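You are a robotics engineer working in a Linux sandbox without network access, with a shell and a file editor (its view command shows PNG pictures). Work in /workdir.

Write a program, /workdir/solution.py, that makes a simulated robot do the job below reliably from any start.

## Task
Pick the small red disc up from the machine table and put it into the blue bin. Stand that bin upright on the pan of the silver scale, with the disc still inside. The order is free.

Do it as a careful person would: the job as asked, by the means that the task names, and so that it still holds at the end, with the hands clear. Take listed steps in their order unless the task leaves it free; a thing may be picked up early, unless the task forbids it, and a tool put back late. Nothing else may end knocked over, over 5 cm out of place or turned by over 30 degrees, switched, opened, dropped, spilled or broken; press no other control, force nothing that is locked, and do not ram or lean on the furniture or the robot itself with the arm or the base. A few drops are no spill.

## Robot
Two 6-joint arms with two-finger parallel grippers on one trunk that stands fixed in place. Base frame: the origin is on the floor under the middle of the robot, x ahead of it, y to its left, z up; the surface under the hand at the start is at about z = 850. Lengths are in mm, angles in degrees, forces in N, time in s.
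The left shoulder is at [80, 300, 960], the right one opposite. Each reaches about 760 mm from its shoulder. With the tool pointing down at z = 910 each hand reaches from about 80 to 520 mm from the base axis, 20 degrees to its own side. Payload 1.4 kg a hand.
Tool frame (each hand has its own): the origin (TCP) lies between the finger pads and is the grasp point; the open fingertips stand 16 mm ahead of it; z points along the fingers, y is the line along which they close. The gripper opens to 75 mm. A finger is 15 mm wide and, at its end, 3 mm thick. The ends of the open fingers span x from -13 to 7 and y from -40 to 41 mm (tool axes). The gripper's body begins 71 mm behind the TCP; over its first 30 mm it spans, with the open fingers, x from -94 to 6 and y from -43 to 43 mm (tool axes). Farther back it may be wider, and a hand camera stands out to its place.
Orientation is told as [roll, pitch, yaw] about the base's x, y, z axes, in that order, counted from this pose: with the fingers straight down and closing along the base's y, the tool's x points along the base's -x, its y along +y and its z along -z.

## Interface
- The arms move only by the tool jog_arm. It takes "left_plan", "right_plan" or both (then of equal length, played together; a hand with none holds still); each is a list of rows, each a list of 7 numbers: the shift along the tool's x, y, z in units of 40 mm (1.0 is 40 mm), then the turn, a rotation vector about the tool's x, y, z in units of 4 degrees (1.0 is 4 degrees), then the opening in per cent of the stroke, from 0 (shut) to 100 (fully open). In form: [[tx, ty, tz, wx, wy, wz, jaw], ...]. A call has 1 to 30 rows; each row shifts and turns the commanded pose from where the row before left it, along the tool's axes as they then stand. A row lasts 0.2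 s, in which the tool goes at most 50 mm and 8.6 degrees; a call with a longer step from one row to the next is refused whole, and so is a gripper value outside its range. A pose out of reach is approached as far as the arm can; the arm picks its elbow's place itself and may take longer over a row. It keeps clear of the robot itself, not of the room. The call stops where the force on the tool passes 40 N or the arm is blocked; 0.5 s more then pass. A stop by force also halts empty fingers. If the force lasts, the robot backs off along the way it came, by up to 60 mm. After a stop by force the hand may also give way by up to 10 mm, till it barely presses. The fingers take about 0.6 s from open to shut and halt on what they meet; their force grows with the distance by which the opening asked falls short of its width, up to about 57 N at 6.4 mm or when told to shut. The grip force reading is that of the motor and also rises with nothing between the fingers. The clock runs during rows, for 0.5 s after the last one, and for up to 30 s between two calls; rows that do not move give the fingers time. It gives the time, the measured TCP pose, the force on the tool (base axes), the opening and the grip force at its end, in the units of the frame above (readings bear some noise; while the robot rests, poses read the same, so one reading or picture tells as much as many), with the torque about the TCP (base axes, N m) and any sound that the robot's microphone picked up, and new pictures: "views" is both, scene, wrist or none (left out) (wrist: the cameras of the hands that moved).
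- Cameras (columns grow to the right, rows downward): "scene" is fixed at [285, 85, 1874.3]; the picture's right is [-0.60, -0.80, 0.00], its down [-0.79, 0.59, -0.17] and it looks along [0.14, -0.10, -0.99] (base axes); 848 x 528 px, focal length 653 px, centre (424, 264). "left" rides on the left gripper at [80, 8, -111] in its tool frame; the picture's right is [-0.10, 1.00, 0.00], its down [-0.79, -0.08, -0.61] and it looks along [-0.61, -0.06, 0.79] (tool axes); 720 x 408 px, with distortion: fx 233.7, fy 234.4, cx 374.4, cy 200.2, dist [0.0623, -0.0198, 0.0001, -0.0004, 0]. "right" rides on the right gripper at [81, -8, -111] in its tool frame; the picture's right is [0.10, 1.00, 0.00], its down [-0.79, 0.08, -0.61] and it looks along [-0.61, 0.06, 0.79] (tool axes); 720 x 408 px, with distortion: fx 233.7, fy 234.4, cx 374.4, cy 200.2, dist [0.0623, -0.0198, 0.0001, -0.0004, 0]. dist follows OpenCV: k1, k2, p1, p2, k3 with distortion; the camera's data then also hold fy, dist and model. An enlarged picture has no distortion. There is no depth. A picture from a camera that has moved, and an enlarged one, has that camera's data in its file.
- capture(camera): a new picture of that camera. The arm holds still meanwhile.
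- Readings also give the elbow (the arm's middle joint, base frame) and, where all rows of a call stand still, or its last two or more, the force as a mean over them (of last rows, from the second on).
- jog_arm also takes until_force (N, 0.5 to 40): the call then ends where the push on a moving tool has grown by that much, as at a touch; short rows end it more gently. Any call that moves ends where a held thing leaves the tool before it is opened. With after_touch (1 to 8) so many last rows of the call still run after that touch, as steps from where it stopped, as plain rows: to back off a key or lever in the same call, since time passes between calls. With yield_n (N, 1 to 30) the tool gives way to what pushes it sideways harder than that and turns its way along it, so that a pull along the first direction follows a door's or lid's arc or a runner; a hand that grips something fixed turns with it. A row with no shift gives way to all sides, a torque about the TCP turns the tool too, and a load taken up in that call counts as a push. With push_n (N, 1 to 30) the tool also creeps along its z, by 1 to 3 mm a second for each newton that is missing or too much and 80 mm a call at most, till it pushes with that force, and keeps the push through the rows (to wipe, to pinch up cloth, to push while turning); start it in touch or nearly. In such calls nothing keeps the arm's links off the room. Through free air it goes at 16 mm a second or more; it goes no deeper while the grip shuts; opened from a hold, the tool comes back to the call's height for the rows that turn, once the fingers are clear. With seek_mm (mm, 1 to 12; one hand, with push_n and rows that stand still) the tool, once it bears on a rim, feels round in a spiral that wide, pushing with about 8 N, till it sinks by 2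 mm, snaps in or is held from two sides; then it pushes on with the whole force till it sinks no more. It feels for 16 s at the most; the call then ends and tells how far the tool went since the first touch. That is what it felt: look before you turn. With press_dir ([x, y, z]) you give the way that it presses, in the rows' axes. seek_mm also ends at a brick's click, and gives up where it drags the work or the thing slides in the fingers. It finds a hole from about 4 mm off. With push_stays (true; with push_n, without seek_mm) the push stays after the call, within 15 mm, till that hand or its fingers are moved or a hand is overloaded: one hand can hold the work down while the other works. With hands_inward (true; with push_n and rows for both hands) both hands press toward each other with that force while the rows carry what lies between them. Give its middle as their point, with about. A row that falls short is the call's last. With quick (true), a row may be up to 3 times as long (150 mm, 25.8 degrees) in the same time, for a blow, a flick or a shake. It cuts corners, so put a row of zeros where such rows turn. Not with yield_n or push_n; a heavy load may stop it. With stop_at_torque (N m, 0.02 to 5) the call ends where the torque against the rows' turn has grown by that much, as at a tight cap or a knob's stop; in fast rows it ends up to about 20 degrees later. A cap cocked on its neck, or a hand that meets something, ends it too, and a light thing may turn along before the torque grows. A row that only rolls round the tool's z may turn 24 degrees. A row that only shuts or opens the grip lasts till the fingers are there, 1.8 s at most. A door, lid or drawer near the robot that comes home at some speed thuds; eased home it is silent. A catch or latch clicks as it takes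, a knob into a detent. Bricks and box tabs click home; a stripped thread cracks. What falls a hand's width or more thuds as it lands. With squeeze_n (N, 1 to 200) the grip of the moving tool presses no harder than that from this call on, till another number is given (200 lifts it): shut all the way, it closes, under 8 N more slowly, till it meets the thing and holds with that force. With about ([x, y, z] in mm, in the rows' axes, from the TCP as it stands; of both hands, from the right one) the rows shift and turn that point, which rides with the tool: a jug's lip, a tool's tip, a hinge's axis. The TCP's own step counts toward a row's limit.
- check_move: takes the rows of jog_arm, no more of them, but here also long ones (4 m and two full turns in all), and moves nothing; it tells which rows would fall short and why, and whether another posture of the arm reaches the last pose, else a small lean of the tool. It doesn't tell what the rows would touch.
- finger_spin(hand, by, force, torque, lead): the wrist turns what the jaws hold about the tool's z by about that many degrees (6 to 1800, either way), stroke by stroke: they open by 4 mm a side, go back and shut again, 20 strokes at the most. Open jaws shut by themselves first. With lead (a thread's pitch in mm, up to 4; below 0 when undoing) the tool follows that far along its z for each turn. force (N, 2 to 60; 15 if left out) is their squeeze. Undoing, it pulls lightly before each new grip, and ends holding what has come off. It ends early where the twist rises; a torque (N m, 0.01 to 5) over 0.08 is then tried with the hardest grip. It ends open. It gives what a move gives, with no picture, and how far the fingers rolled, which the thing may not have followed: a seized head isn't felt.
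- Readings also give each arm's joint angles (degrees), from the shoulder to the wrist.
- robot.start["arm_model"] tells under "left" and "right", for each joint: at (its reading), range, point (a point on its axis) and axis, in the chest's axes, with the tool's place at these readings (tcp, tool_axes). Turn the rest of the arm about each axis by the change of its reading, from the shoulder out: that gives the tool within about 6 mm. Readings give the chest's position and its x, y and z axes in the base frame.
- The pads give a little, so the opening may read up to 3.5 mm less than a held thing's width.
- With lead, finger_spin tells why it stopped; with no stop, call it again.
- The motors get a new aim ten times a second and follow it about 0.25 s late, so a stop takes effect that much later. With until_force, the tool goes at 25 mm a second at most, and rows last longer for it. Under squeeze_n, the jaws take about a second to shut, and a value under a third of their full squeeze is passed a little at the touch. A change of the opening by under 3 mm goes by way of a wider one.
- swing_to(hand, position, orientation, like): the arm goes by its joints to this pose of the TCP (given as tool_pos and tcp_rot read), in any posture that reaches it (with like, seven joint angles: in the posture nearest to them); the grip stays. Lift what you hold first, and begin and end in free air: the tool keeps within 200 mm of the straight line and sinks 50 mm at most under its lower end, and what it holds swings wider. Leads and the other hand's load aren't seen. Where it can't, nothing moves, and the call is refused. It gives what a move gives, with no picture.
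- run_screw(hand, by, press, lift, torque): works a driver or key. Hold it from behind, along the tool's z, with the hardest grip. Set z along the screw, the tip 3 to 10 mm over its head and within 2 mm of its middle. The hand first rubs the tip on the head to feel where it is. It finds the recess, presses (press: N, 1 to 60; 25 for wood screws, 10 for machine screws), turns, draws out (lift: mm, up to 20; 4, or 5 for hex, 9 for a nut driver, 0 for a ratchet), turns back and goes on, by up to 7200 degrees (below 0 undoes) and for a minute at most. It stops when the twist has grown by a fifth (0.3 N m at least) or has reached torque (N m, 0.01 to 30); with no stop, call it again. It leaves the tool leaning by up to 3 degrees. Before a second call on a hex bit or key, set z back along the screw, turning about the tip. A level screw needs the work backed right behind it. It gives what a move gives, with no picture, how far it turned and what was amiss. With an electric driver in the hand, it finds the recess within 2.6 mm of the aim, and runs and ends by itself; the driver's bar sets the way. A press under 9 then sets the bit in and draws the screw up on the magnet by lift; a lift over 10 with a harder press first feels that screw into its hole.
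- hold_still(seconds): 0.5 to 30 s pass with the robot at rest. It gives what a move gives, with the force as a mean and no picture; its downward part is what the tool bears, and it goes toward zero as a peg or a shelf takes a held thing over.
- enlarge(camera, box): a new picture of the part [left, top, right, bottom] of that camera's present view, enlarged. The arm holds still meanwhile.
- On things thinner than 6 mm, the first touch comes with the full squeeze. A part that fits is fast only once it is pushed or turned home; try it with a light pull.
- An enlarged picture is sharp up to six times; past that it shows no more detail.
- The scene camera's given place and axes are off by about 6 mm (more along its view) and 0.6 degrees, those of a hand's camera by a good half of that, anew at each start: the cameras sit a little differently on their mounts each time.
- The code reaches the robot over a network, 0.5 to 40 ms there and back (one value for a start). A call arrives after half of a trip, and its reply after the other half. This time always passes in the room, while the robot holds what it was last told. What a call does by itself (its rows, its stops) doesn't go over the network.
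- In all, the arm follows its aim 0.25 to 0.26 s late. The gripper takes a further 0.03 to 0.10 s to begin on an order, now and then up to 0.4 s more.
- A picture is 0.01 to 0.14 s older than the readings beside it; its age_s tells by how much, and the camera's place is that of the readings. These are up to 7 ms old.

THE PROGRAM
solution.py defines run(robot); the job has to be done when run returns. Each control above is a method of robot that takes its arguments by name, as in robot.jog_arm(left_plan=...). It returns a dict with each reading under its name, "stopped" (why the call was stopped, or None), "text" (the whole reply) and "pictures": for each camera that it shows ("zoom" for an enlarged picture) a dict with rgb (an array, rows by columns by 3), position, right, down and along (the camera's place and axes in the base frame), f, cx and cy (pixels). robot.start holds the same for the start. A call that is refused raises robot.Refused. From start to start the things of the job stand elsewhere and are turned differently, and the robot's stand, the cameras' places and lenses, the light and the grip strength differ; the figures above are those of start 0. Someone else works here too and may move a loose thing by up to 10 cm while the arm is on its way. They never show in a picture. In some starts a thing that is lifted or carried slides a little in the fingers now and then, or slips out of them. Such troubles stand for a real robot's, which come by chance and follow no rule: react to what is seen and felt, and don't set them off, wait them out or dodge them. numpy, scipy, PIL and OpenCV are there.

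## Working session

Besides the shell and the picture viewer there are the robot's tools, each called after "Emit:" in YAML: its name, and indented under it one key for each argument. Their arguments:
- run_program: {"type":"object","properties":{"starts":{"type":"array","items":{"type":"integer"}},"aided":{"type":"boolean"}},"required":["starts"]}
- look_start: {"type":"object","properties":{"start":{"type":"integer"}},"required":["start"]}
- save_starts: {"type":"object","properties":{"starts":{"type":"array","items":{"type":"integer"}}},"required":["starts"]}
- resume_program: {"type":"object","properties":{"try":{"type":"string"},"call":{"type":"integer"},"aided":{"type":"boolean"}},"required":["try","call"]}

Start 0 reads:
time_s: 0.0
left_tool_pos: [399.5, 300.7, 887.0]
left_tcp_rot: [-0.4, -0.6, 0.0]
left_force: [0.5, 1.1, 0.1]
left_moment: [0.0, 0.01, 0.01]
left_opening: 74.9
left_grasp_force: 0.1
left_joint angles: [-0.3, 26.5, 0.0, 93.0, 59.9, 89.6, -0.3]
left_elbow: [199.3, 302.3, 1197.3]
right_tool_pos: [308.4, -302.7, 884.7]
right_tcp_rot: [-0.4, -0.7, -0.1]
right_force: [-1.0, 0.3, 0.5]
right_moment: [-0.02, 0.01, 0.02]
right_opening: 74.8
right_grasp_force: 0.2
right_joint angles: [-0.3, 7.8, 0.0, 118.2, 53.2, 90.4, -0.2]
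right_elbow: [114.9, -300.4, 1222.2]
chest position: [-0.0, -0.0, 960.1]
chest axes: [[1.0, 0.0, 0.0], [0.0, 1.0, 0.0], [0.0, 0.0, 1.0]]
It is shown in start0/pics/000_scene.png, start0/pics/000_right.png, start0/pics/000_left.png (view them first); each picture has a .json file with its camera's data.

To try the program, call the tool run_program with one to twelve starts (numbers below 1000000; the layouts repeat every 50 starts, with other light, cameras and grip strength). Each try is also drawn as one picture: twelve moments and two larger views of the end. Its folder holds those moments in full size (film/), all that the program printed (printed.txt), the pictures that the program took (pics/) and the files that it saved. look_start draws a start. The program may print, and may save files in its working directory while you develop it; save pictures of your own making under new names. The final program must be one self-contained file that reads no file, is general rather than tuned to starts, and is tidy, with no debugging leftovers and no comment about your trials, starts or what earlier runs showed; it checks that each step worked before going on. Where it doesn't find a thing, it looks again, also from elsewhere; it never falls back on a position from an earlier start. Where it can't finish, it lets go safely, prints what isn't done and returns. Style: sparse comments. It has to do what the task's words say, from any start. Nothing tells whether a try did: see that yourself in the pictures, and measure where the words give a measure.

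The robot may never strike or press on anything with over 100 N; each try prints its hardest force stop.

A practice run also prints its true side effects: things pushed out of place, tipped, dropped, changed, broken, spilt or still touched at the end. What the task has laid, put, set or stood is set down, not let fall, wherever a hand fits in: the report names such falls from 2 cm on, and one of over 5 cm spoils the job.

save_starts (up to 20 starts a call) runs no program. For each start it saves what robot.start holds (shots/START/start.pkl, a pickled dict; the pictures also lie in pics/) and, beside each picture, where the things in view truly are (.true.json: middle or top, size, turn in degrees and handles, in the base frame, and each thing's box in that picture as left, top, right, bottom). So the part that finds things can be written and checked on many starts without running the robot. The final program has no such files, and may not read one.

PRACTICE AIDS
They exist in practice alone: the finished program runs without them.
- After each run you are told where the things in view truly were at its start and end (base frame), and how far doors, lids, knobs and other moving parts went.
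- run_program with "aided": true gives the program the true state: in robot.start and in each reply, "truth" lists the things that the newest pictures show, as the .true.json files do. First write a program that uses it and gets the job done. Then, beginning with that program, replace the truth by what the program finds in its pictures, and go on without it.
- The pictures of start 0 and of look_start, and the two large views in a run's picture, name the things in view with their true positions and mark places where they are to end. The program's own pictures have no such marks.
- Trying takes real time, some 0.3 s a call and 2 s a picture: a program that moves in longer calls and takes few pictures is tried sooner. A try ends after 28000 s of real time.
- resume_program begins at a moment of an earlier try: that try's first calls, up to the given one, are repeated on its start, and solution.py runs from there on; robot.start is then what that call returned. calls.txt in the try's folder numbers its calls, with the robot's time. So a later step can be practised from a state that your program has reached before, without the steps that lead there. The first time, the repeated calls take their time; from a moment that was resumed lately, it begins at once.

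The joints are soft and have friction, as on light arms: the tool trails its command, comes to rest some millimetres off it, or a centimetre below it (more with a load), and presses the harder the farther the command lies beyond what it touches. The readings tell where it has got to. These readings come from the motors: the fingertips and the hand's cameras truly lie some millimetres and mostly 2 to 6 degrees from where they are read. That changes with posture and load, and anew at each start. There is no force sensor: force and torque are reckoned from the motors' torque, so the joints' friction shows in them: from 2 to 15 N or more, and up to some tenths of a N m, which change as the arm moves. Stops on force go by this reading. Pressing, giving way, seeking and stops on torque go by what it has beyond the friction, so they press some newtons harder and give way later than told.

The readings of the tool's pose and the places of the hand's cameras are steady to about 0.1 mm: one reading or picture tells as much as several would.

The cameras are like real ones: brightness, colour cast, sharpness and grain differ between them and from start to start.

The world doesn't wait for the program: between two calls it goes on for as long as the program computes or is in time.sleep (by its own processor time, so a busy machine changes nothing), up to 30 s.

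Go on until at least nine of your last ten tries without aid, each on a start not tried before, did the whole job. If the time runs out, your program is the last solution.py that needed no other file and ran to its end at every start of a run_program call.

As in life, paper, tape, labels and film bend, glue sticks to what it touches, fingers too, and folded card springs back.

```bash
cd /workdir; ls -laR . | head -50; cat start0/pics/*.json; nproc; python3 -c "import cv2, scipy, numpy; print(cv2.__version__, scipy.__version__, numpy.__version__)"; pip list 2>/dev/null
```

```text
.:
total 16
drwxr-xr-x  4 agent agent 4096 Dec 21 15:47 .
drwxr-xr-x 22 root  root  4096 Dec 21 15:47 ..
drwxr-xr-x  2 agent agent 4096 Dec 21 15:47 pics
drwxr-xr-x  3 agent agent 4096 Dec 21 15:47 start0

./pics:
total 8
drwxr-xr-x 2 agent agent 4096 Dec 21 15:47 .
drwxr-xr-x 4 agent agent 4096 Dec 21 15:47 ..

./start0:
total 12
drwxr-xr-x 3 agent agent 4096 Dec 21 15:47 .
drwxr-xr-x 4 agent agent 4096 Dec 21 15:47 ..
drwxr-xr-x 2 agent agent 4096 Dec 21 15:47 pics

./start0/pics:
total 1316
drwxr-xr-x 2 agent agent   4096 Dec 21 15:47 .
drwxr-xr-x 3 agent agent   4096 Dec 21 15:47 ..
-rw-r--r-- 1 agent agent    273 Jan  1  1970 000_left.json
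-rw-r--r-- 1 agent agent 317485 Jan  1  1970 000_left.png
-rw-r--r-- 1 agent agent    276 Jan  1  1970 000_right.json
-rw-r--r-- 1 agent agent 332507 Jan  1  1970 000_right.png
-rw-r--r-- 1 agent agent    195 Jan  1  1970 000_scene.json
-rw-r--r-- 1 agent agent 670211 Jan  1  1970 000_scene.png
{"position": [319.0, 309.6, 997.0], "right": [0.0989, 0.9951, -0.0073], "down": [0.78, -0.0731, 0.6216], "along": [0.618, -0.0673, -0.7833], "f": 233.7, "cx": 374.4, "cy": 200.2, "fy": 234.4, "dist": [0.0623, -0.0198, 0.0001, -0.0004, 0], "model": "radial", "age_s": 0.077}{"position": [226.8, -309.6, 994.5], "right": [-0.0936, 0.9956, -0.0098], "down": [0.7791, 0.0793, 0.6218], "along": [0.6199, 0.0506, -0.7831], "f": 233.7, "cx": 374.4, "cy": 200.2, "fy": 234.4, "dist": [0.0623, -0.0198, 0.0001, -0.0004, 0], "model": "radial", "age_s": 0.101}{"position": [285.0, 85.0, 1874.3], "right": [-0.6037, -0.7972, 0.0], "down": [-0.7855, 0.5949, -0.1705], "along": [0.1359, -0.103, -0.9854], "f": 653.4, "cx": 424.0, "cy": 264.0, "age_s": 0.095}2
4.12.0 1.16.1 2.3.5
```

View /workdir/start0/pics/000_scene.png

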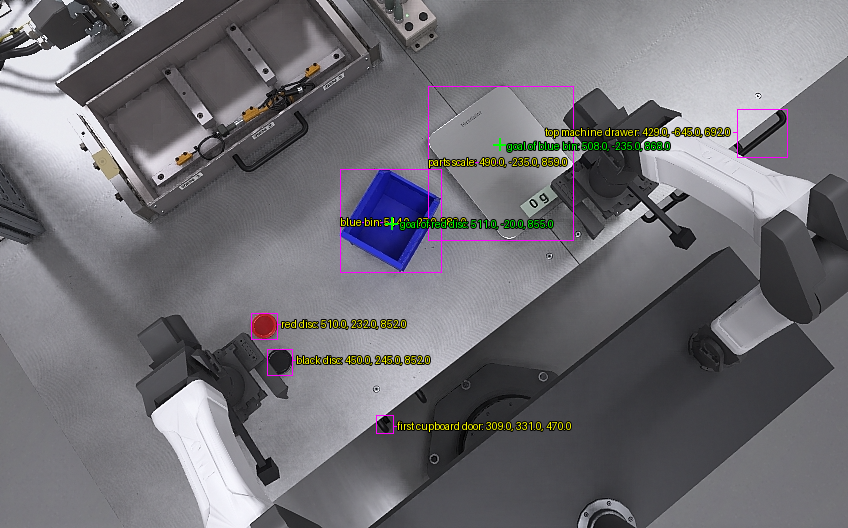

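View /workdir/start0/pics/000_right.png

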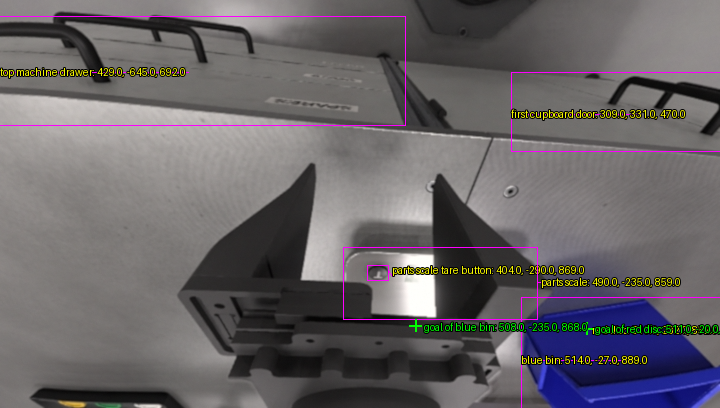

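View /workdir/start0/pics/000_left.png

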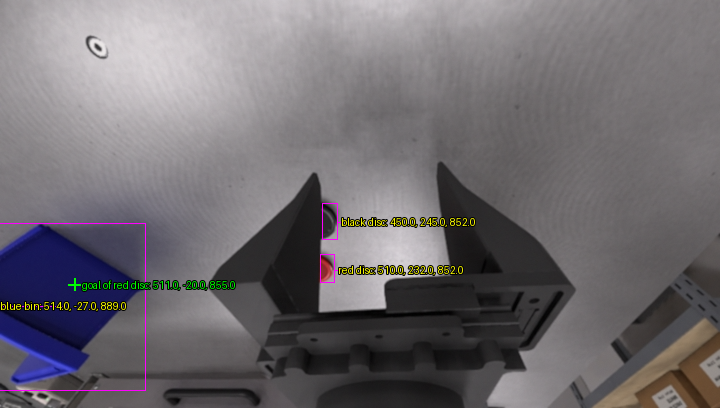

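Emit:
save_starts:
  starts: [0,1,2,3,4,5,6,7,8,9,10,11,12,13,14,15,16,17,18,19]

```text
shots/0: start.pkl, pics/000_scene.true.json, pics/000_right.true.json, pics/000_left.true.json
shots/1: start.pkl, pics/000_scene.true.json, pics/000_right.true.json, pics/000_left.true.json
shots/2: start.pkl, pics/000_scene.true.json, pics/000_right.true.json, pics/000_left.true.json
shots/3: start.pkl, pics/000_scene.true.json, pics/000_right.true.json, pics/000_left.true.json
shots/4: start.pkl, pics/000_scene.true.json, pics/000_right.true.json, pics/000_left.true.json
shots/5: start.pkl, pics/000_scene.true.json, pics/000_right.true.json, pics/000_left.true.json
shots/6: start.pkl, pics/000_scene.true.json, pics/000_right.true.json, pics/000_left.true.json
shots/7: start.pkl, pics/000_scene.true.json, pics/000_right.true.json, pics/000_left.true.json
shots/8: start.pkl, pics/000_scene.true.json, pics/000_right.true.json, pics/000_left.true.json
shots/9: start.pkl, pics/000_scene.true.json, pics/000_right.true.json, pics/000_left.true.json
shots/10: start.pkl, pics/000_scene.true.json, pics/000_right.true.json, pics/000_left.true.json
shots/11: start.pkl, pics/000_scene.true.json, pics/000_right.true.json, pics/000_left.true.json
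shots/12: start.pkl, pics/000_scene.true.json, pics/000_right.true.json, pics/000_left.true.json
shots/13: start.pkl, pics/000_scene.true.json, pics/000_right.true.json, pics/000_left.true.json
shots/14: start.pkl, pics/000_scene.true.json, pics/000_right.true.json, pics/000_left.true.json
shots/15: start.pkl, pics/000_scene.true.json, pics/000_right.true.json, pics/000_left.true.json
shots/16: start.pkl, pics/000_scene.true.json, pics/000_right.true.json, pics/000_left.true.json
shots/17: start.pkl, pics/000_scene.true.json, pics/000_right.true.json, pics/000_left.true.json
shots/18: start.pkl, pics/000_scene.true.json, pics/000_right.true.json, pics/000_left.true.json
shots/19: start.pkl, pics/000_scene.true.json, pics/000_right.true.json, pics/000_left.true.json
```

```bash
cd /workdir; ls -R shots/0; cat shots/0/pics/000_scene.true.json; echo; python3 -c "
import pickle,pprint
s=pickle.load(open('shots/0/start.pkl','rb'))
for k,v in s.items():
    if k=='pictures':
        for c,p in v.items(): print(c,{a:(b if a!='rgb' else b.shape) for a,b in p.items()})
    else: print(k,':',v)
"
```

```text
shots/0:
pics
start.pkl

shots/0/pics:
000_left.json
000_left.png
000_left.true.json
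000_right.json
000_right.png
000_right.true.json
000_scene.json
000_scene.png
000_scene.true.json
{"time_s": 0.0, "things": [{"name": "red disc", "centre": [510.0, 232.0, 852.0], "size": [40.0, 40.0, 5.0], "yaw": 101.0, "tilt": 0, "foot_top_z": [850.0, 855.0], "box": [251, 313, 277, 339]}, {"name": "blue bin", "centre": [514.0, -27.0, 889.0], "size": [105.0, 133.0, 78.0], "yaw": 23.0, "tilt": 0, "foot_top_z": [850.0, 928.0], "box": [340, 169, 441, 272]}, {"name": "parts scale pan", "top": [508.0, -235.0, 868.0], "size": [146.0, 140.0], "yaw": -90.0}, {"name": "black disc", "centre": [450.0, 245.0, 852.0], "size": [40.0, 40.0, 5.0], "yaw": -90.0, "tilt": 0, "foot_top_z": [850.0, 855.0], "box": [267, 349, 292, 375]}, {"name": "parts scale tare button", "centre": [404.0, -290.0, 869.0], "handles": [[404.0, -290.0, 871.0]], "moves": "slides", "axis": [0.0, 0.0, -1.0], "now": -0.0, "shut_open": [0.0, 2.0]}, {"name": "parts scale", "centre": [490.0, -235.0, 859.0], "size": [170.0, 220.0, 18.0], "yaw": -90.0, "tilt": 0, "foot_top_z": [850.0, 868.0], "box": [428, 86, 573, 240]}, {"name": "top machine drawer", "centre": [429.0, -645.0, 692.0], "handles": [[264.0, -645.0, 744.0]], "moves": "slides", "axis": [-1.0, 0.0, 0.0], "now": 0.0, "shut_open": [0.0, 360.0], "box": [737, 109, 787, 157]}, {"name": "first cupboard door", "centre": [309.0, 331.0, 470.0], "handles": [[264.0, 187.0, 650.0]], "moves": "turns", "axis": [0.0, 0.0, -1.0], "pivot": [300.0, 517.0, 400.0], "now": 0.0, "shut_open": [0.0, 110.0], "box": [376, 415, 393, 433]}]}
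stopped : None
text : time_s: 0.0
left_tool_pos: [399.5, 300.7, 887.0]
left_tcp_rot: [-0.4, -0.6, 0.0]
left_force: [0.5, 1.1, 0.1]
left_moment: [0.0, 0.01, 0.01]
left_opening: 74.9
left_grasp_force: 0.1
left_joint angles: [-0.3, 26.5, 0.0, 93.0, 59.9, 89.6, -0.3]
left_elbow: [199.3, 302.3, 1197.3]
right_tool_pos: [308.4, -302.7, 884.7]
right_tcp_rot: [-0.4, -0.7, -0.1]
right_force: [-1.0, 0.3, 0.5]
right_moment: [-0.02, 0.01, 0.02]
right_opening: 74.8
right_grasp_force: 0.2
right_joint angles: [-0.3, 7.8, 0.0, 118.2, 53.2, 90.4, -0.2]
right_elbow: [114.9, -300.4, 1222.2]
chest position: [-0.0, -0.0, 960.1]
chest axes: [[1.0, 0.0, 0.0], [0.0, 1.0, 0.0], [0.0, 0.0, 1.0]]
time_s : 0.0
left_tool_pos : [399.5, 300.7, 887.0]
left_tcp_rot : [-0.4, -0.6, 0.0]
left_force : [0.5, 1.1, 0.1]
left_moment : [0.0, 0.01, 0.01]
left_opening : 74.9
left_grasp_force : 0.1
left_joint angles : [-0.3, 26.5, 0.0, 93.0, 59.9, 89.6, -0.3]
left_elbow : [199.3, 302.3, 1197.3]
right_tool_pos : [308.4, -302.7, 884.7]
right_tcp_rot : [-0.4, -0.7, -0.1]
right_force : [-1.0, 0.3, 0.5]
right_moment : [-0.02, 0.01, 0.02]
right_opening : 74.8
right_grasp_force : 0.2
right_joint angles : [-0.3, 7.8, 0.0, 118.2, 53.2, 90.4, -0.2]
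right_elbow : [114.9, -300.4, 1222.2]
chest position : [-0.0, -0.0, 960.1]
chest axes : [[1.0, 0.0, 0.0], [0.0, 1.0, 0.0], [0.0, 0.0, 1.0]]
scene {'position': array([ 285. ,   85. , 1874.3]), 'right': array([-0.6037, -0.7972,  0.    ]), 'down': array([-0.7855,  0.5949, -0.1705]), 'along': array([ 0.1359, -0.103 , -0.9854]), 'f': 653.4, 'cx': 424.0, 'cy': 264.0, 'age_s': 0.095, 'rgb': (528, 848, 3)}
right {'position': array([ 226.8, -309.6,  994.5]), 'right': array([-0.0936,  0.9956, -0.0098]), 'down': array([0.7791, 0.0793, 0.6218]), 'along': array([ 0.6199,  0.0506, -0.7831]), 'f': 233.7, 'cx': 374.4, 'cy': 200.2, 'fy': 234.4, 'dist': array([ 0.0623, -0.0198,  0.0001, -0.0004,  0.    ]), 'model': 'radial', 'age_s': 0.101, 'rgb': (408, 720, 3)}
left {'position': array([319. , 309.6, 997. ]), 'right': array([ 0.0989,  0.9951, -0.0073]), 'down': array([ 0.78  , -0.0731,  0.6216]), 'along': array([ 0.618 , -0.0673, -0.7833]), 'f': 233.7, 'cx': 374.4, 'cy': 200.2, 'fy': 234.4, 'dist': array([ 0.0623, -0.0198,  0.0001, -0.0004,  0.    ]), 'model': 'radial', 'age_s': 0.077, 'rgb': (408, 720, 3)}
arm_model : {'left': {'at': [-0.28, 26.54, 0.0, 92.95, 59.88, 89.58, -0.25], 'range': [[-148.0, 173.0], [-88.0, 118.0], [0.0, 0.0], [2.0, 175.0], [-88.0, 88.0], [2.0, 178.0], [-118.0, 118.0]], 'point': [[60.0, 300.0, -40.9], [80.0, 300.1, 0.0], [80.0, 300.1, 0.0], [198.0, 300.7, 236.2], [440.7, 301.9, 167.8], [481.1, 302.1, 94.3], [442.0, 301.6, 58.5]], 'axis': [[0.0, 0.0, -1.0], [-0.005, 1.0, 0.0], [0.0, 0.0, 0.0], [-0.005, 1.0, 0.0], [-0.005, 1.0, 0.0], [0.9999, 0.005, 0.0111], [-0.0111, 0.0072, 0.9999]], 'slides': [False, False, False, False, False, False, False], 'tcp': [399.4, 300.7, -73.0], 'tool_axes': [[-0.9999, -0.0005, -0.0111], [-0.0004, 1.0, -0.0072], [0.0111, -0.0072, -0.9999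]]}, 'right': {'at': [-0.3, 7.84, 0.0, 118.24, 53.18, 90.4, -0.21], 'range': [[-148.0, 173.0], [-88.0, 118.0], [0.0, 0.0], [2.0, 175.0], [-88.0, 88.0], [2.0, 178.0], [-118.0, 118.0]], 'point': [[60.0, -300.0, -40.9], [80.0, -300.1, 0.0], [80.0, -300.1, 0.0], [116.0, -300.3, 261.5], [349.3, -301.5, 165.8], [389.8, -301.8, 92.3], [350.8, -301.8, 56.5]], 'axis': [[0.0, 0.0, 1.0], [0.0053, 1.0, 0.0], [0.0, 0.0, 0.0], [0.0053, 1.0, 0.0], [0.0053, 1.0, 0.0], [-0.9999, 0.0053, -0.013], [0.013, -0.0071, -0.9999]], 'slides': [False, False, False, False, False, False, False], 'tcp': [308.5, -302.6, -75.1], 'tool_axes': [[-0.9999, 0.0017, -0.013], [0.0018, 1.0, -0.0071], [0.013, -0.0071, -0.9999]]}}
```

Emit:
save_starts:
  starts: [20,21,22,23,24,25,26,27,28,29,30,31,32,33,34,35,36,37,38,39]

```text
shots/20: start.pkl, pics/000_scene.true.json, pics/000_right.true.json, pics/000_left.true.json
shots/21: start.pkl, pics/000_scene.true.json, pics/000_right.true.json, pics/000_left.true.json
shots/22: start.pkl, pics/000_scene.true.json, pics/000_right.true.json, pics/000_left.true.json
shots/23: start.pkl, pics/000_scene.true.json, pics/000_right.true.json, pics/000_left.true.json
shots/24: start.pkl, pics/000_scene.true.json, pics/000_right.true.json, pics/000_left.true.json
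shots/25: start.pkl, pics/000_scene.true.json, pics/000_right.true.json, pics/000_left.true.json
shots/26: start.pkl, pics/000_scene.true.json, pics/000_right.true.json, pics/000_left.true.json
shots/27: start.pkl, pics/000_scene.true.json, pics/000_right.true.json, pics/000_left.true.json
shots/28: start.pkl, pics/000_scene.true.json, pics/000_right.true.json, pics/000_left.true.json
shots/29: start.pkl, pics/000_scene.true.json, pics/000_right.true.json, pics/000_left.true.json
shots/30: start.pkl, pics/000_scene.true.json, pics/000_right.true.json, pics/000_left.true.json
shots/31: start.pkl, pics/000_scene.true.json, pics/000_right.true.json, pics/000_left.true.json
shots/32: start.pkl, pics/000_scene.true.json, pics/000_right.true.json, pics/000_left.true.json
shots/33: start.pkl, pics/000_scene.true.json, pics/000_right.true.json, pics/000_left.true.json
shots/34: start.pkl, pics/000_scene.true.json, pics/000_right.true.json, pics/000_left.true.json
shots/35: start.pkl, pics/000_scene.true.json, pics/000_right.true.json, pics/000_left.true.json
shots/36: start.pkl, pics/000_scene.true.json, pics/000_right.true.json, pics/000_left.true.json
shots/37: start.pkl, pics/000_scene.true.json, pics/000_right.true.json, pics/000_left.true.json
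shots/38: start.pkl, pics/000_scene.true.json, pics/000_right.true.json, pics/000_left.true.json
shots/39: start.pkl, pics/000_scene.true.json, pics/000_right.true.json, pics/000_left.true.json
```

```bash
cd /workdir; mkdir -p dev; cat > dev/summ.py <<'E'
import json,pickle,glob,numpy as np,os
ss=sorted(int(d) for d in os.listdir('shots'))
for s in ss:
    t=json.load(open(f'shots/{s}/pics/000_scene.true.json'))
    st=pickle.load(open(f'shots/{s}/start.pkl','rb'))
    d={x['name']:x for x in t['things']}
    def g(n):
        x=d.get(n)
        if not x: return '-'
        return f"{[int(v) for v in x.get('centre',x.get('top'))]} y{x.get('yaw')} s{[int(v) for v in x['size']]}"
    print(s,'red',g('red disc'),'| bin',g('blue bin'),'| pan',g('parts scale pan'),'| blk',g('black disc'))
    print('     ',st['left_tool_pos'],st['right_tool_pos'],st['pictures']['scene']['position'],st['pictures']['scene']['f'],[n for n in d if n not in('red disc','blue bin','parts scale pan','black disc','parts scale','parts scale tare button')])
E
python3 dev/summ.py
```

```text
0 red [510, 232, 852] y101.0 s[40, 40, 5] | bin [514, -27, 889] y23.0 s[105, 133, 78] | pan [508, -235, 868] y-90.0 s[146, 140] | blk [450, 245, 852] y-90.0 s[40, 40, 5]
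      [399.5, 300.7, 887.0] [308.4, -302.7, 884.7] [ 285.    85.  1874.3] 653.4 ['top machine drawer', 'first cupboard door']
1 red [488, 175, 852] y3.0 s[40, 40, 5] | bin [514, 30, 889] y51.0 s[105, 133, 78] | pan [590, -160, 868] y-90.0 s[146, 140] | blk [532, 320, 852] y-90.0 s[40, 40, 5]
      [397.2, 301.6, 884.8] [396.8, -300.0, 884.1] [ 296.6 -193.9 1828.5] 716.3 ['first cupboard door']
2 red [474, 226, 852] y-108.0 s[40, 40, 5] | bin [495, 102, 889] y-101.0 s[105, 133, 78] | pan [508, -161, 868] y-90.0 s[146, 140] | blk [450, 319, 852] y-90.0 s[40, 40, 5]
      [397.8, 297.8, 885.5] [397.1, -297.9, 884.7] [ 181.9 -185.  1794.1] 689.1 ['second cupboard door', 'first cupboard door']
3 red [632, 150, 852] y-90.0 s[40, 40, 5] | bin [534, 4, 889] y-1.0 s[105, 133, 78] | pan [650, -210, 868] y-90.0 s[146, 140] | blk [592, 270, 852] y-90.0 s[40, 40, 5]
      [397.2, 300.8, 884.8] [397.6, -300.8, 884.9] [ 255.4   65.4 2226.8] 725.3 ['first cupboard door']
4 red [383, 121, 852] y56.0 s[40, 40, 5] | bin [500, -38, 889] y177.0 s[105, 133, 78] | pan [508, -262, 868] y-90.0 s[146, 140] | blk [450, 218, 852] y-90.0 s[40, 40, 5]
      [397.6, 301.3, 885.1] [305.0, -299.9, 883.7] [ 222.   143.3 1905.7] 611.7 ['first cupboard door', 'second cupboard door']
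5 red [497, 216, 852] y97.0 s[40, 40, 5] | bin [516, -15, 889] y-163.0 s[105, 133, 78] | pan [812, -93, 868] y-45.0 s[146, 140] | blk [431, 205, 852] y-45.0 s[40, 40, 5]
      [397.4, 300.6, 885.3] [397.2, -297.4, 884.3] [ 177.3 -136.2 1902.7] 725.3 []
6 red [504, -38, 852] y-8.0 s[40, 40, 5] | bin [435, -170, 889] y-11.0 s[105, 133, 78] | pan [508, -349, 868] y-90.0 s[146, 140] | blk [450, 131, 852] y-90.0 s[40, 40, 5]
      [397.8, 300.2, 885.4] [305.7, -300.5, 884.1] [ 234.6   98.1 1920.1] 653.4 ['first cupboard door', 'second cupboard door']
7 red [582, 238, 852] y82.0 s[40, 40, 5] | bin [510, 73, 889] y-103.0 s[105, 133, 78] | pan [657, -160, 868] y-90.0 s[146, 140] | blk [599, 320, 852] y-90.0 s[40, 40, 5]
      [397.8, 299.9, 885.6] [397.8, -299.6, 884.4] [ 314.6 -155.3 1842.7] 656.9 ['first cupboard door', 'top machine drawer']
8 red [367, 10, 852] y-8.0 s[40, 40, 5] | bin [527, -38, 889] y148.0 s[105, 133, 78] | pan [508, -304, 868] y-90.0 s[146, 140] | blk [450, 176, 852] y-90.0 s[40, 40, 5]
      [397.3, 297.1, 885.1] [307.3, -299.9, 884.3] [ 333.9 -186.  1928.2] 684.3 ['first cupboard door', 'second cupboard door']
9 red [457, 176, 852] y116.0 s[40, 40, 5] | bin [544, 35, 889] y-152.0 s[105, 133, 78] | pan [606, -210, 868] y-90.0 s[146, 140] | blk [548, 270, 852] y-90.0 s[40, 40, 5]
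      [399.0, 299.3, 886.8] [394.7, -299.7, 885.6] [ 271.6  175.4 1877.3] 606.3 ['first cupboard door']
10 red [462, 245, 852] y-76.0 s[40, 40, 5] | bin [581, 9, 889] y85.0 s[105, 133, 78] | pan [608, -154, 868] y-90.0 s[146, 140] | blk [550, 326, 852] y-90.0 s[40, 40, 5]
      [398.4, 299.9, 885.2] [397.7, -297.0, 884.4] [ 302.9    9.4 1864.1] 725.3 ['top machine drawer', 'first cupboard door']
11 red [395, 180, 852] y-117.0 s[40, 40, 5] | bin [462, 34, 889] y97.0 s[105, 133, 78] | pan [554, -160, 868] y-90.0 s[146, 140] | blk [496, 320, 852] y-90.0 s[40, 40, 5]
      [396.8, 300.5, 885.3] [397.1, -300.4, 884.5] [ 301.6  -39.9 1878.2] 725.3 ['first cupboard door']
12 red [586, 242, 852] y174.0 s[40, 40, 5] | bin [518, 22, 889] y-145.0 s[105, 133, 78] | pan [558, -211, 868] y-90.0 s[146, 140] | blk [500, 269, 852] y-90.0 s[40, 40, 5]
      [398.3, 299.8, 886.8] [394.4, -300.8, 884.9] [ 461.5  294.4 1829.2] 657.4 ['first cupboard door', 'top machine drawer']
13 red [524, 127, 852] y66.0 s[40, 40, 5] | bin [642, 0, 889] y-90.0 s[105, 133, 78] | pan [659, -210, 868] y-90.0 s[146, 140] | blk [601, 270, 852] y-90.0 s[40, 40, 5]
      [396.8, 302.7, 885.6] [397.5, -302.3, 884.4] [ 570.9  183.7 1886.1] 725.3 []
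14 red [473, 206, 852] y-53.0 s[40, 40, 5] | bin [448, 26, 889] y-150.0 s[105, 133, 78] | pan [508, -169, 868] y-90.0 s[146, 140] | blk [450, 311, 852] y-90.0 s[40, 40, 5]
      [398.2, 299.2, 885.7] [398.4, -297.7, 885.9] [ 271.7  -37.7 1851.2] 725.3 ['second cupboard door']
15 red [470, 139, 852] y128.0 s[40, 40, 5] | bin [477, 14, 889] y-61.0 s[105, 133, 78] | pan [597, -210, 868] y-90.0 s[146, 140] | blk [539, 270, 852] y-90.0 s[40, 40, 5]
      [393.2, 299.4, 891.6] [398.1, -301.8, 884.7] [ 217.   258.1 1833.3] 674.4 ['first cupboard door', 'second cupboard door']
16 red [582, 124, 852] y71.0 s[40, 40, 5] | bin [471, 7, 889] y-179.0 s[105, 133, 78] | pan [608, -279, 868] y-90.0 s[146, 140] | blk [550, 201, 852] y-90.0 s[40, 40, 5]
      [398.0, 299.5, 893.1] [400.4, -299.9, 888.7] [ 240.   113.2 1903. ] 670.2 ['first cupboard door', 'second cupboard door']
17 red [461, 250, 852] y144.0 s[40, 40, 5] | bin [539, 82, 889] y-74.0 s[105, 133, 78] | pan [566, -160, 868] y-90.0 s[146, 140] | blk [508, 320, 852] y-90.0 s[40, 40, 5]
      [394.0, 299.3, 887.3] [398.6, -301.0, 884.2] [ 488.5 -221.7 1832.6] 628.1 ['first cupboard door']
18 red [519, 112, 852] y-3.0 s[40, 40, 5] | bin [530, -195, 889] y175.0 s[105, 133, 78] | pan [508, -380, 868] y-90.0 s[146, 140] | blk [450, 100, 852] y-90.0 s[40, 40, 5]
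      [395.7, 301.6, 888.3] [307.9, -299.6, 884.3] [ 248.1  125.4 1905.5] 618.1 ['first cupboard door', 'second cupboard door']
19 red [642, 200, 852] y-90.0 s[40, 40, 5] | bin [523, 81, 889] y34.0 s[105, 133, 78] | pan [660, -160, 868] y-90.0 s[146, 140] | blk [602, 320, 852] y-90.0 s[40, 40, 5]
      [393.5, 300.0, 891.3] [393.9, -297.3, 884.2] [ 291.6  -15.2 1852.1] 725.3 ['first cupboard door', 'top machine drawer']
20 red [518, 97, 852] y-68.0 s[40, 40, 5] | bin [414, -110, 889] y-148.0 s[105, 133, 78] | pan [508, -313, 868] y-90.0 s[146, 140] | blk [450, 167, 852] y-90.0 s[40, 40, 5]
      [399.8, 303.0, 885.2] [305.8, -300.5, 884.3] [ 540.6  243.6 1878.9] 725.3 ['first cupboard door', 'second cupboard door']
21 red [445, 204, 852] y28.0 s[40, 40, 5] | bin [517, 19, 889] y-144.0 s[105, 133, 78] | pan [488, -210, 868] y-90.0 s[146, 140] | blk [430, 270, 852] y-90.0 s[40, 40, 5]
      [394.0, 301.7, 888.6] [303.4, -302.5, 884.3] [ 256.6  188.6 1841. ] 624.8 ['first cupboard door']
22 red [563, 288, 852] y130.0 s[40, 40, 5] | bin [588, 40, 889] y-74.0 s[105, 133, 78] | pan [558, -166, 868] y-90.0 s[146, 140] | blk [500, 314, 852] y-90.0 s[40, 40, 5]
      [307.2, 555.2, 892.8] [397.3, -297.6, 884.2] [ 137.     9.5 1919.8] 725.3 ['second cupboard door']
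23 red [495, 241, 852] y97.0 s[40, 40, 5] | bin [521, 68, 889] y169.0 s[105, 133, 78] | pan [614, -110, 868] y-90.0 s[146, 140] | blk [556, 370, 852] y-90.0 s[40, 40, 5]
      [397.2, 300.2, 885.3] [393.7, -302.6, 884.9] [ 244.6  -86.5 1817.8] 725.3 ['first cupboard door']
24 red [453, 177, 852] y-100.0 s[40, 40, 5] | bin [587, 51, 889] y126.0 s[105, 133, 78] | pan [558, -154, 868] y-90.0 s[146, 140] | blk [500, 326, 852] y-90.0 s[40, 40, 5]
      [398.1, 299.3, 885.8] [394.1, -302.8, 884.8] [ 244.4  122.5 1816.1] 625.4 ['top machine drawer', 'lower machine drawer']
25 red [538, 125, 852] y159.0 s[40, 40, 5] | bin [533, -70, 889] y-68.0 s[105, 133, 78] | pan [661, -260, 868] y-90.0 s[146, 140] | blk [603, 220, 852] y-90.0 s[40, 40, 5]
      [397.6, 300.2, 885.1] [397.4, -300.3, 884.4] [ 272.9 -158.5 1884.6] 725.3 ['second cupboard door', 'first cupboard door']
26 red [591, 117, 852] y13.0 s[40, 40, 5] | bin [545, 20, 889] y90.0 s[105, 133, 78] | pan [658, -194, 868] y-90.0 s[146, 140] | blk [600, 286, 852] y-90.0 s[40, 40, 5]
      [399.5, 296.9, 885.3] [397.2, -303.7, 884.5] [ 478.3 -133.2 1881. ] 725.3 ['second cupboard door', 'first cupboard door']
27 red [437, 163, 852] y-165.0 s[40, 40, 5] | bin [437, 51, 889] y92.0 s[105, 133, 78] | pan [466, -210, 868] y-90.0 s[146, 140] | blk [408, 270, 852] y-90.0 s[40, 40, 5]
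      [397.9, 300.8, 885.3] [304.0, -298.2, 884.2] [ 116.5   92.2 1844.2] 725.3 ['first cupboard door', 'second cupboard door']
28 red [476, 312, 852] y166.0 s[40, 40, 5] | bin [403, 183, 889] y-129.0 s[105, 133, 78] | pan [508, -42, 868] y-90.0 s[146, 140] | blk [450, 438, 852] y-90.0 s[40, 40, 5]
      [498.6, 301.4, 889.9] [397.9, -302.5, 884.3] [ 305.4 -168.1 1861.5] 624.1 ['masking tape strip']
29 red [544, 337, 852] y111.0 s[40, 40, 5] | bin [450, 4, 889] y-87.0 s[105, 133, 78] | pan [515, -160, 868] y-90.0 s[146, 140] | blk [457, 320, 852] y-90.0 s[40, 40, 5]
      [307.7, 556.2, 889.6] [398.1, -299.8, 884.7] [ 531.8  -68.3 1932.9] 603.3 ['top machine drawer']
30 red [479, 247, 852] y42.0 s[40, 40, 5] | bin [418, 78, 889] y-168.0 s[105, 133, 78] | pan [558, -119, 868] y-90.0 s[146, 140] | blk [500, 361, 852] y-90.0 s[40, 40, 5]
      [398.1, 300.1, 885.4] [393.4, -297.6, 884.1] [ 301.6   20.9 1846.7] 725.3 ['first cupboard door', 'second cupboard door']
31 red [457, 220, 852] y-105.0 s[40, 40, 5] | bin [506, 3, 889] y51.0 s[105, 133, 78] | pan [608, -191, 868] y-90.0 s[146, 140] | blk [550, 289, 852] y-90.0 s[40, 40, 5]
      [395.8, 299.1, 886.2] [397.0, -300.9, 884.7] [ 167.1   54.  1851.8] 678.2 ['second cupboard door', 'first cupboard door']
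32 red [489, 8, 852] y-111.0 s[40, 40, 5] | bin [536, -112, 889] y17.0 s[105, 133, 78] | pan [558, -297, 868] y-90.0 s[146, 140] | blk [500, 183, 852] y-90.0 s[40, 40, 5]
      [397.1, 299.5, 885.5] [396.7, -300.3, 884.6] [ 316.2  223.5 1880.9] 725.3 ['first cupboard door', 'second cupboard door']
33 red [538, 195, 852] y164.0 s[40, 40, 5] | bin [563, 12, 889] y103.0 s[105, 133, 78] | pan [672, -160, 868] y-90.0 s[146, 140] | blk [614, 320, 852] y-90.0 s[40, 40, 5]
      [394.7, 299.5, 889.1] [396.8, -300.1, 884.4] [ 302.9   36.2 1847.3] 663.5 ['first cupboard door', 'top machine drawer']
34 red [546, 21, 852] y-74.0 s[40, 40, 5] | bin [404, -86, 889] y-136.0 s[105, 133, 78] | pan [508, -309, 868] y-90.0 s[146, 140] | blk [450, 171, 852] y-90.0 s[40, 40, 5]
      [397.5, 300.3, 884.5] [306.5, -299.9, 884.1] [ 524.4 -188.8 1915.1] 609.5 ['first cupboard door', 'second cupboard door']
35 red [546, 200, 852] y153.0 s[40, 40, 5] | bin [543, 31, 889] y93.0 s[105, 133, 78] | pan [662, -210, 868] y-90.0 s[146, 140] | blk [604, 270, 852] y-90.0 s[40, 40, 5]
      [398.2, 300.7, 885.4] [397.2, -299.4, 884.4] [ 326.4 -286.7 1836.5] 725.3 ['first cupboard door']
36 red [630, 131, 852] y40.0 s[40, 40, 5] | bin [494, 44, 889] y138.0 s[105, 133, 78] | pan [608, -177, 868] y-90.0 s[146, 140] | blk [550, 303, 852] y-90.0 s[40, 40, 5]
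      [394.2, 299.7, 889.7] [397.4, -300.3, 885.3] [ 198.7   37.9 1839. ] 725.3 ['top machine drawer', 'first cupboard door']
37 red [482, 199, 852] y-22.0 s[40, 40, 5] | bin [496, -37, 889] y-18.0 s[105, 133, 78] | pan [446, -260, 868] y-90.0 s[146, 140] | blk [388, 220, 852] y-90.0 s[40, 40, 5]
      [396.7, 301.0, 885.2] [306.1, -299.5, 884.2] [ 158.2  -19.8 1862.1] 725.3 ['second cupboard door', 'first cupboard door']
38 red [582, 45, 852] y96.0 s[40, 40, 5] | bin [560, -166, 889] y76.0 s[105, 133, 78] | pan [558, -401, 868] y-90.0 s[146, 140] | blk [500, 79, 852] y-90.0 s[40, 40, 5]
      [398.1, 299.5, 885.6] [396.9, -300.6, 884.5] [ 611.  -244.1 1932.3] 604.1 ['first cupboard door', 'second cupboard door']
39 red [416, -102, 852] y-110.0 s[40, 40, 5] | bin [515, -122, 889] y176.0 s[105, 133, 78] | pan [508, -416, 868] y-90.0 s[146, 140] | blk [450, 64, 852] y-90.0 s[40, 40, 5]
      [398.3, 300.0, 885.7] [306.7, -299.2, 884.6] [ 456.4 -279.6 1957.2] 583.2 ['second cupboard door', 'first cupboard door']
```

```bash
cd /workdir; cat > dev/mont.py <<'E'
import sys,pickle,numpy as np,cv2
def mont(ss,out,cam='scene',cols=2,scale=1.0):
    ims=[]
    for s in ss:
        im=pickle.load(open(f'shots/{s}/start.pkl','rb'))['pictures'][cam]['rgb'][:,:,::-1].copy()
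        im=cv2.resize(im,None,fx=scale,fy=scale,interpolation=cv2.INTER_AREA)
        cv2.putText(im,str(s),(5,25),0,0.9,(0,255,255),2)
        ims.append(im)
    while len(ims)%cols: ims.append(ims[0]*0)
    cv2.imwrite(out,np.vstack([np.hstack(ims[i:i+cols]) for i in range(0,len(ims),cols)]))
mont(range(1,13),'pics/m1.png',cols=3,scale=.7)
mont(range(13,25),'pics/m2.png',cols=3,scale=.7)
mont(range(25,40),'pics/m3.png',cols=3,scale=.7)
E
python3 dev/mont.py
```

```text
(no output)
```

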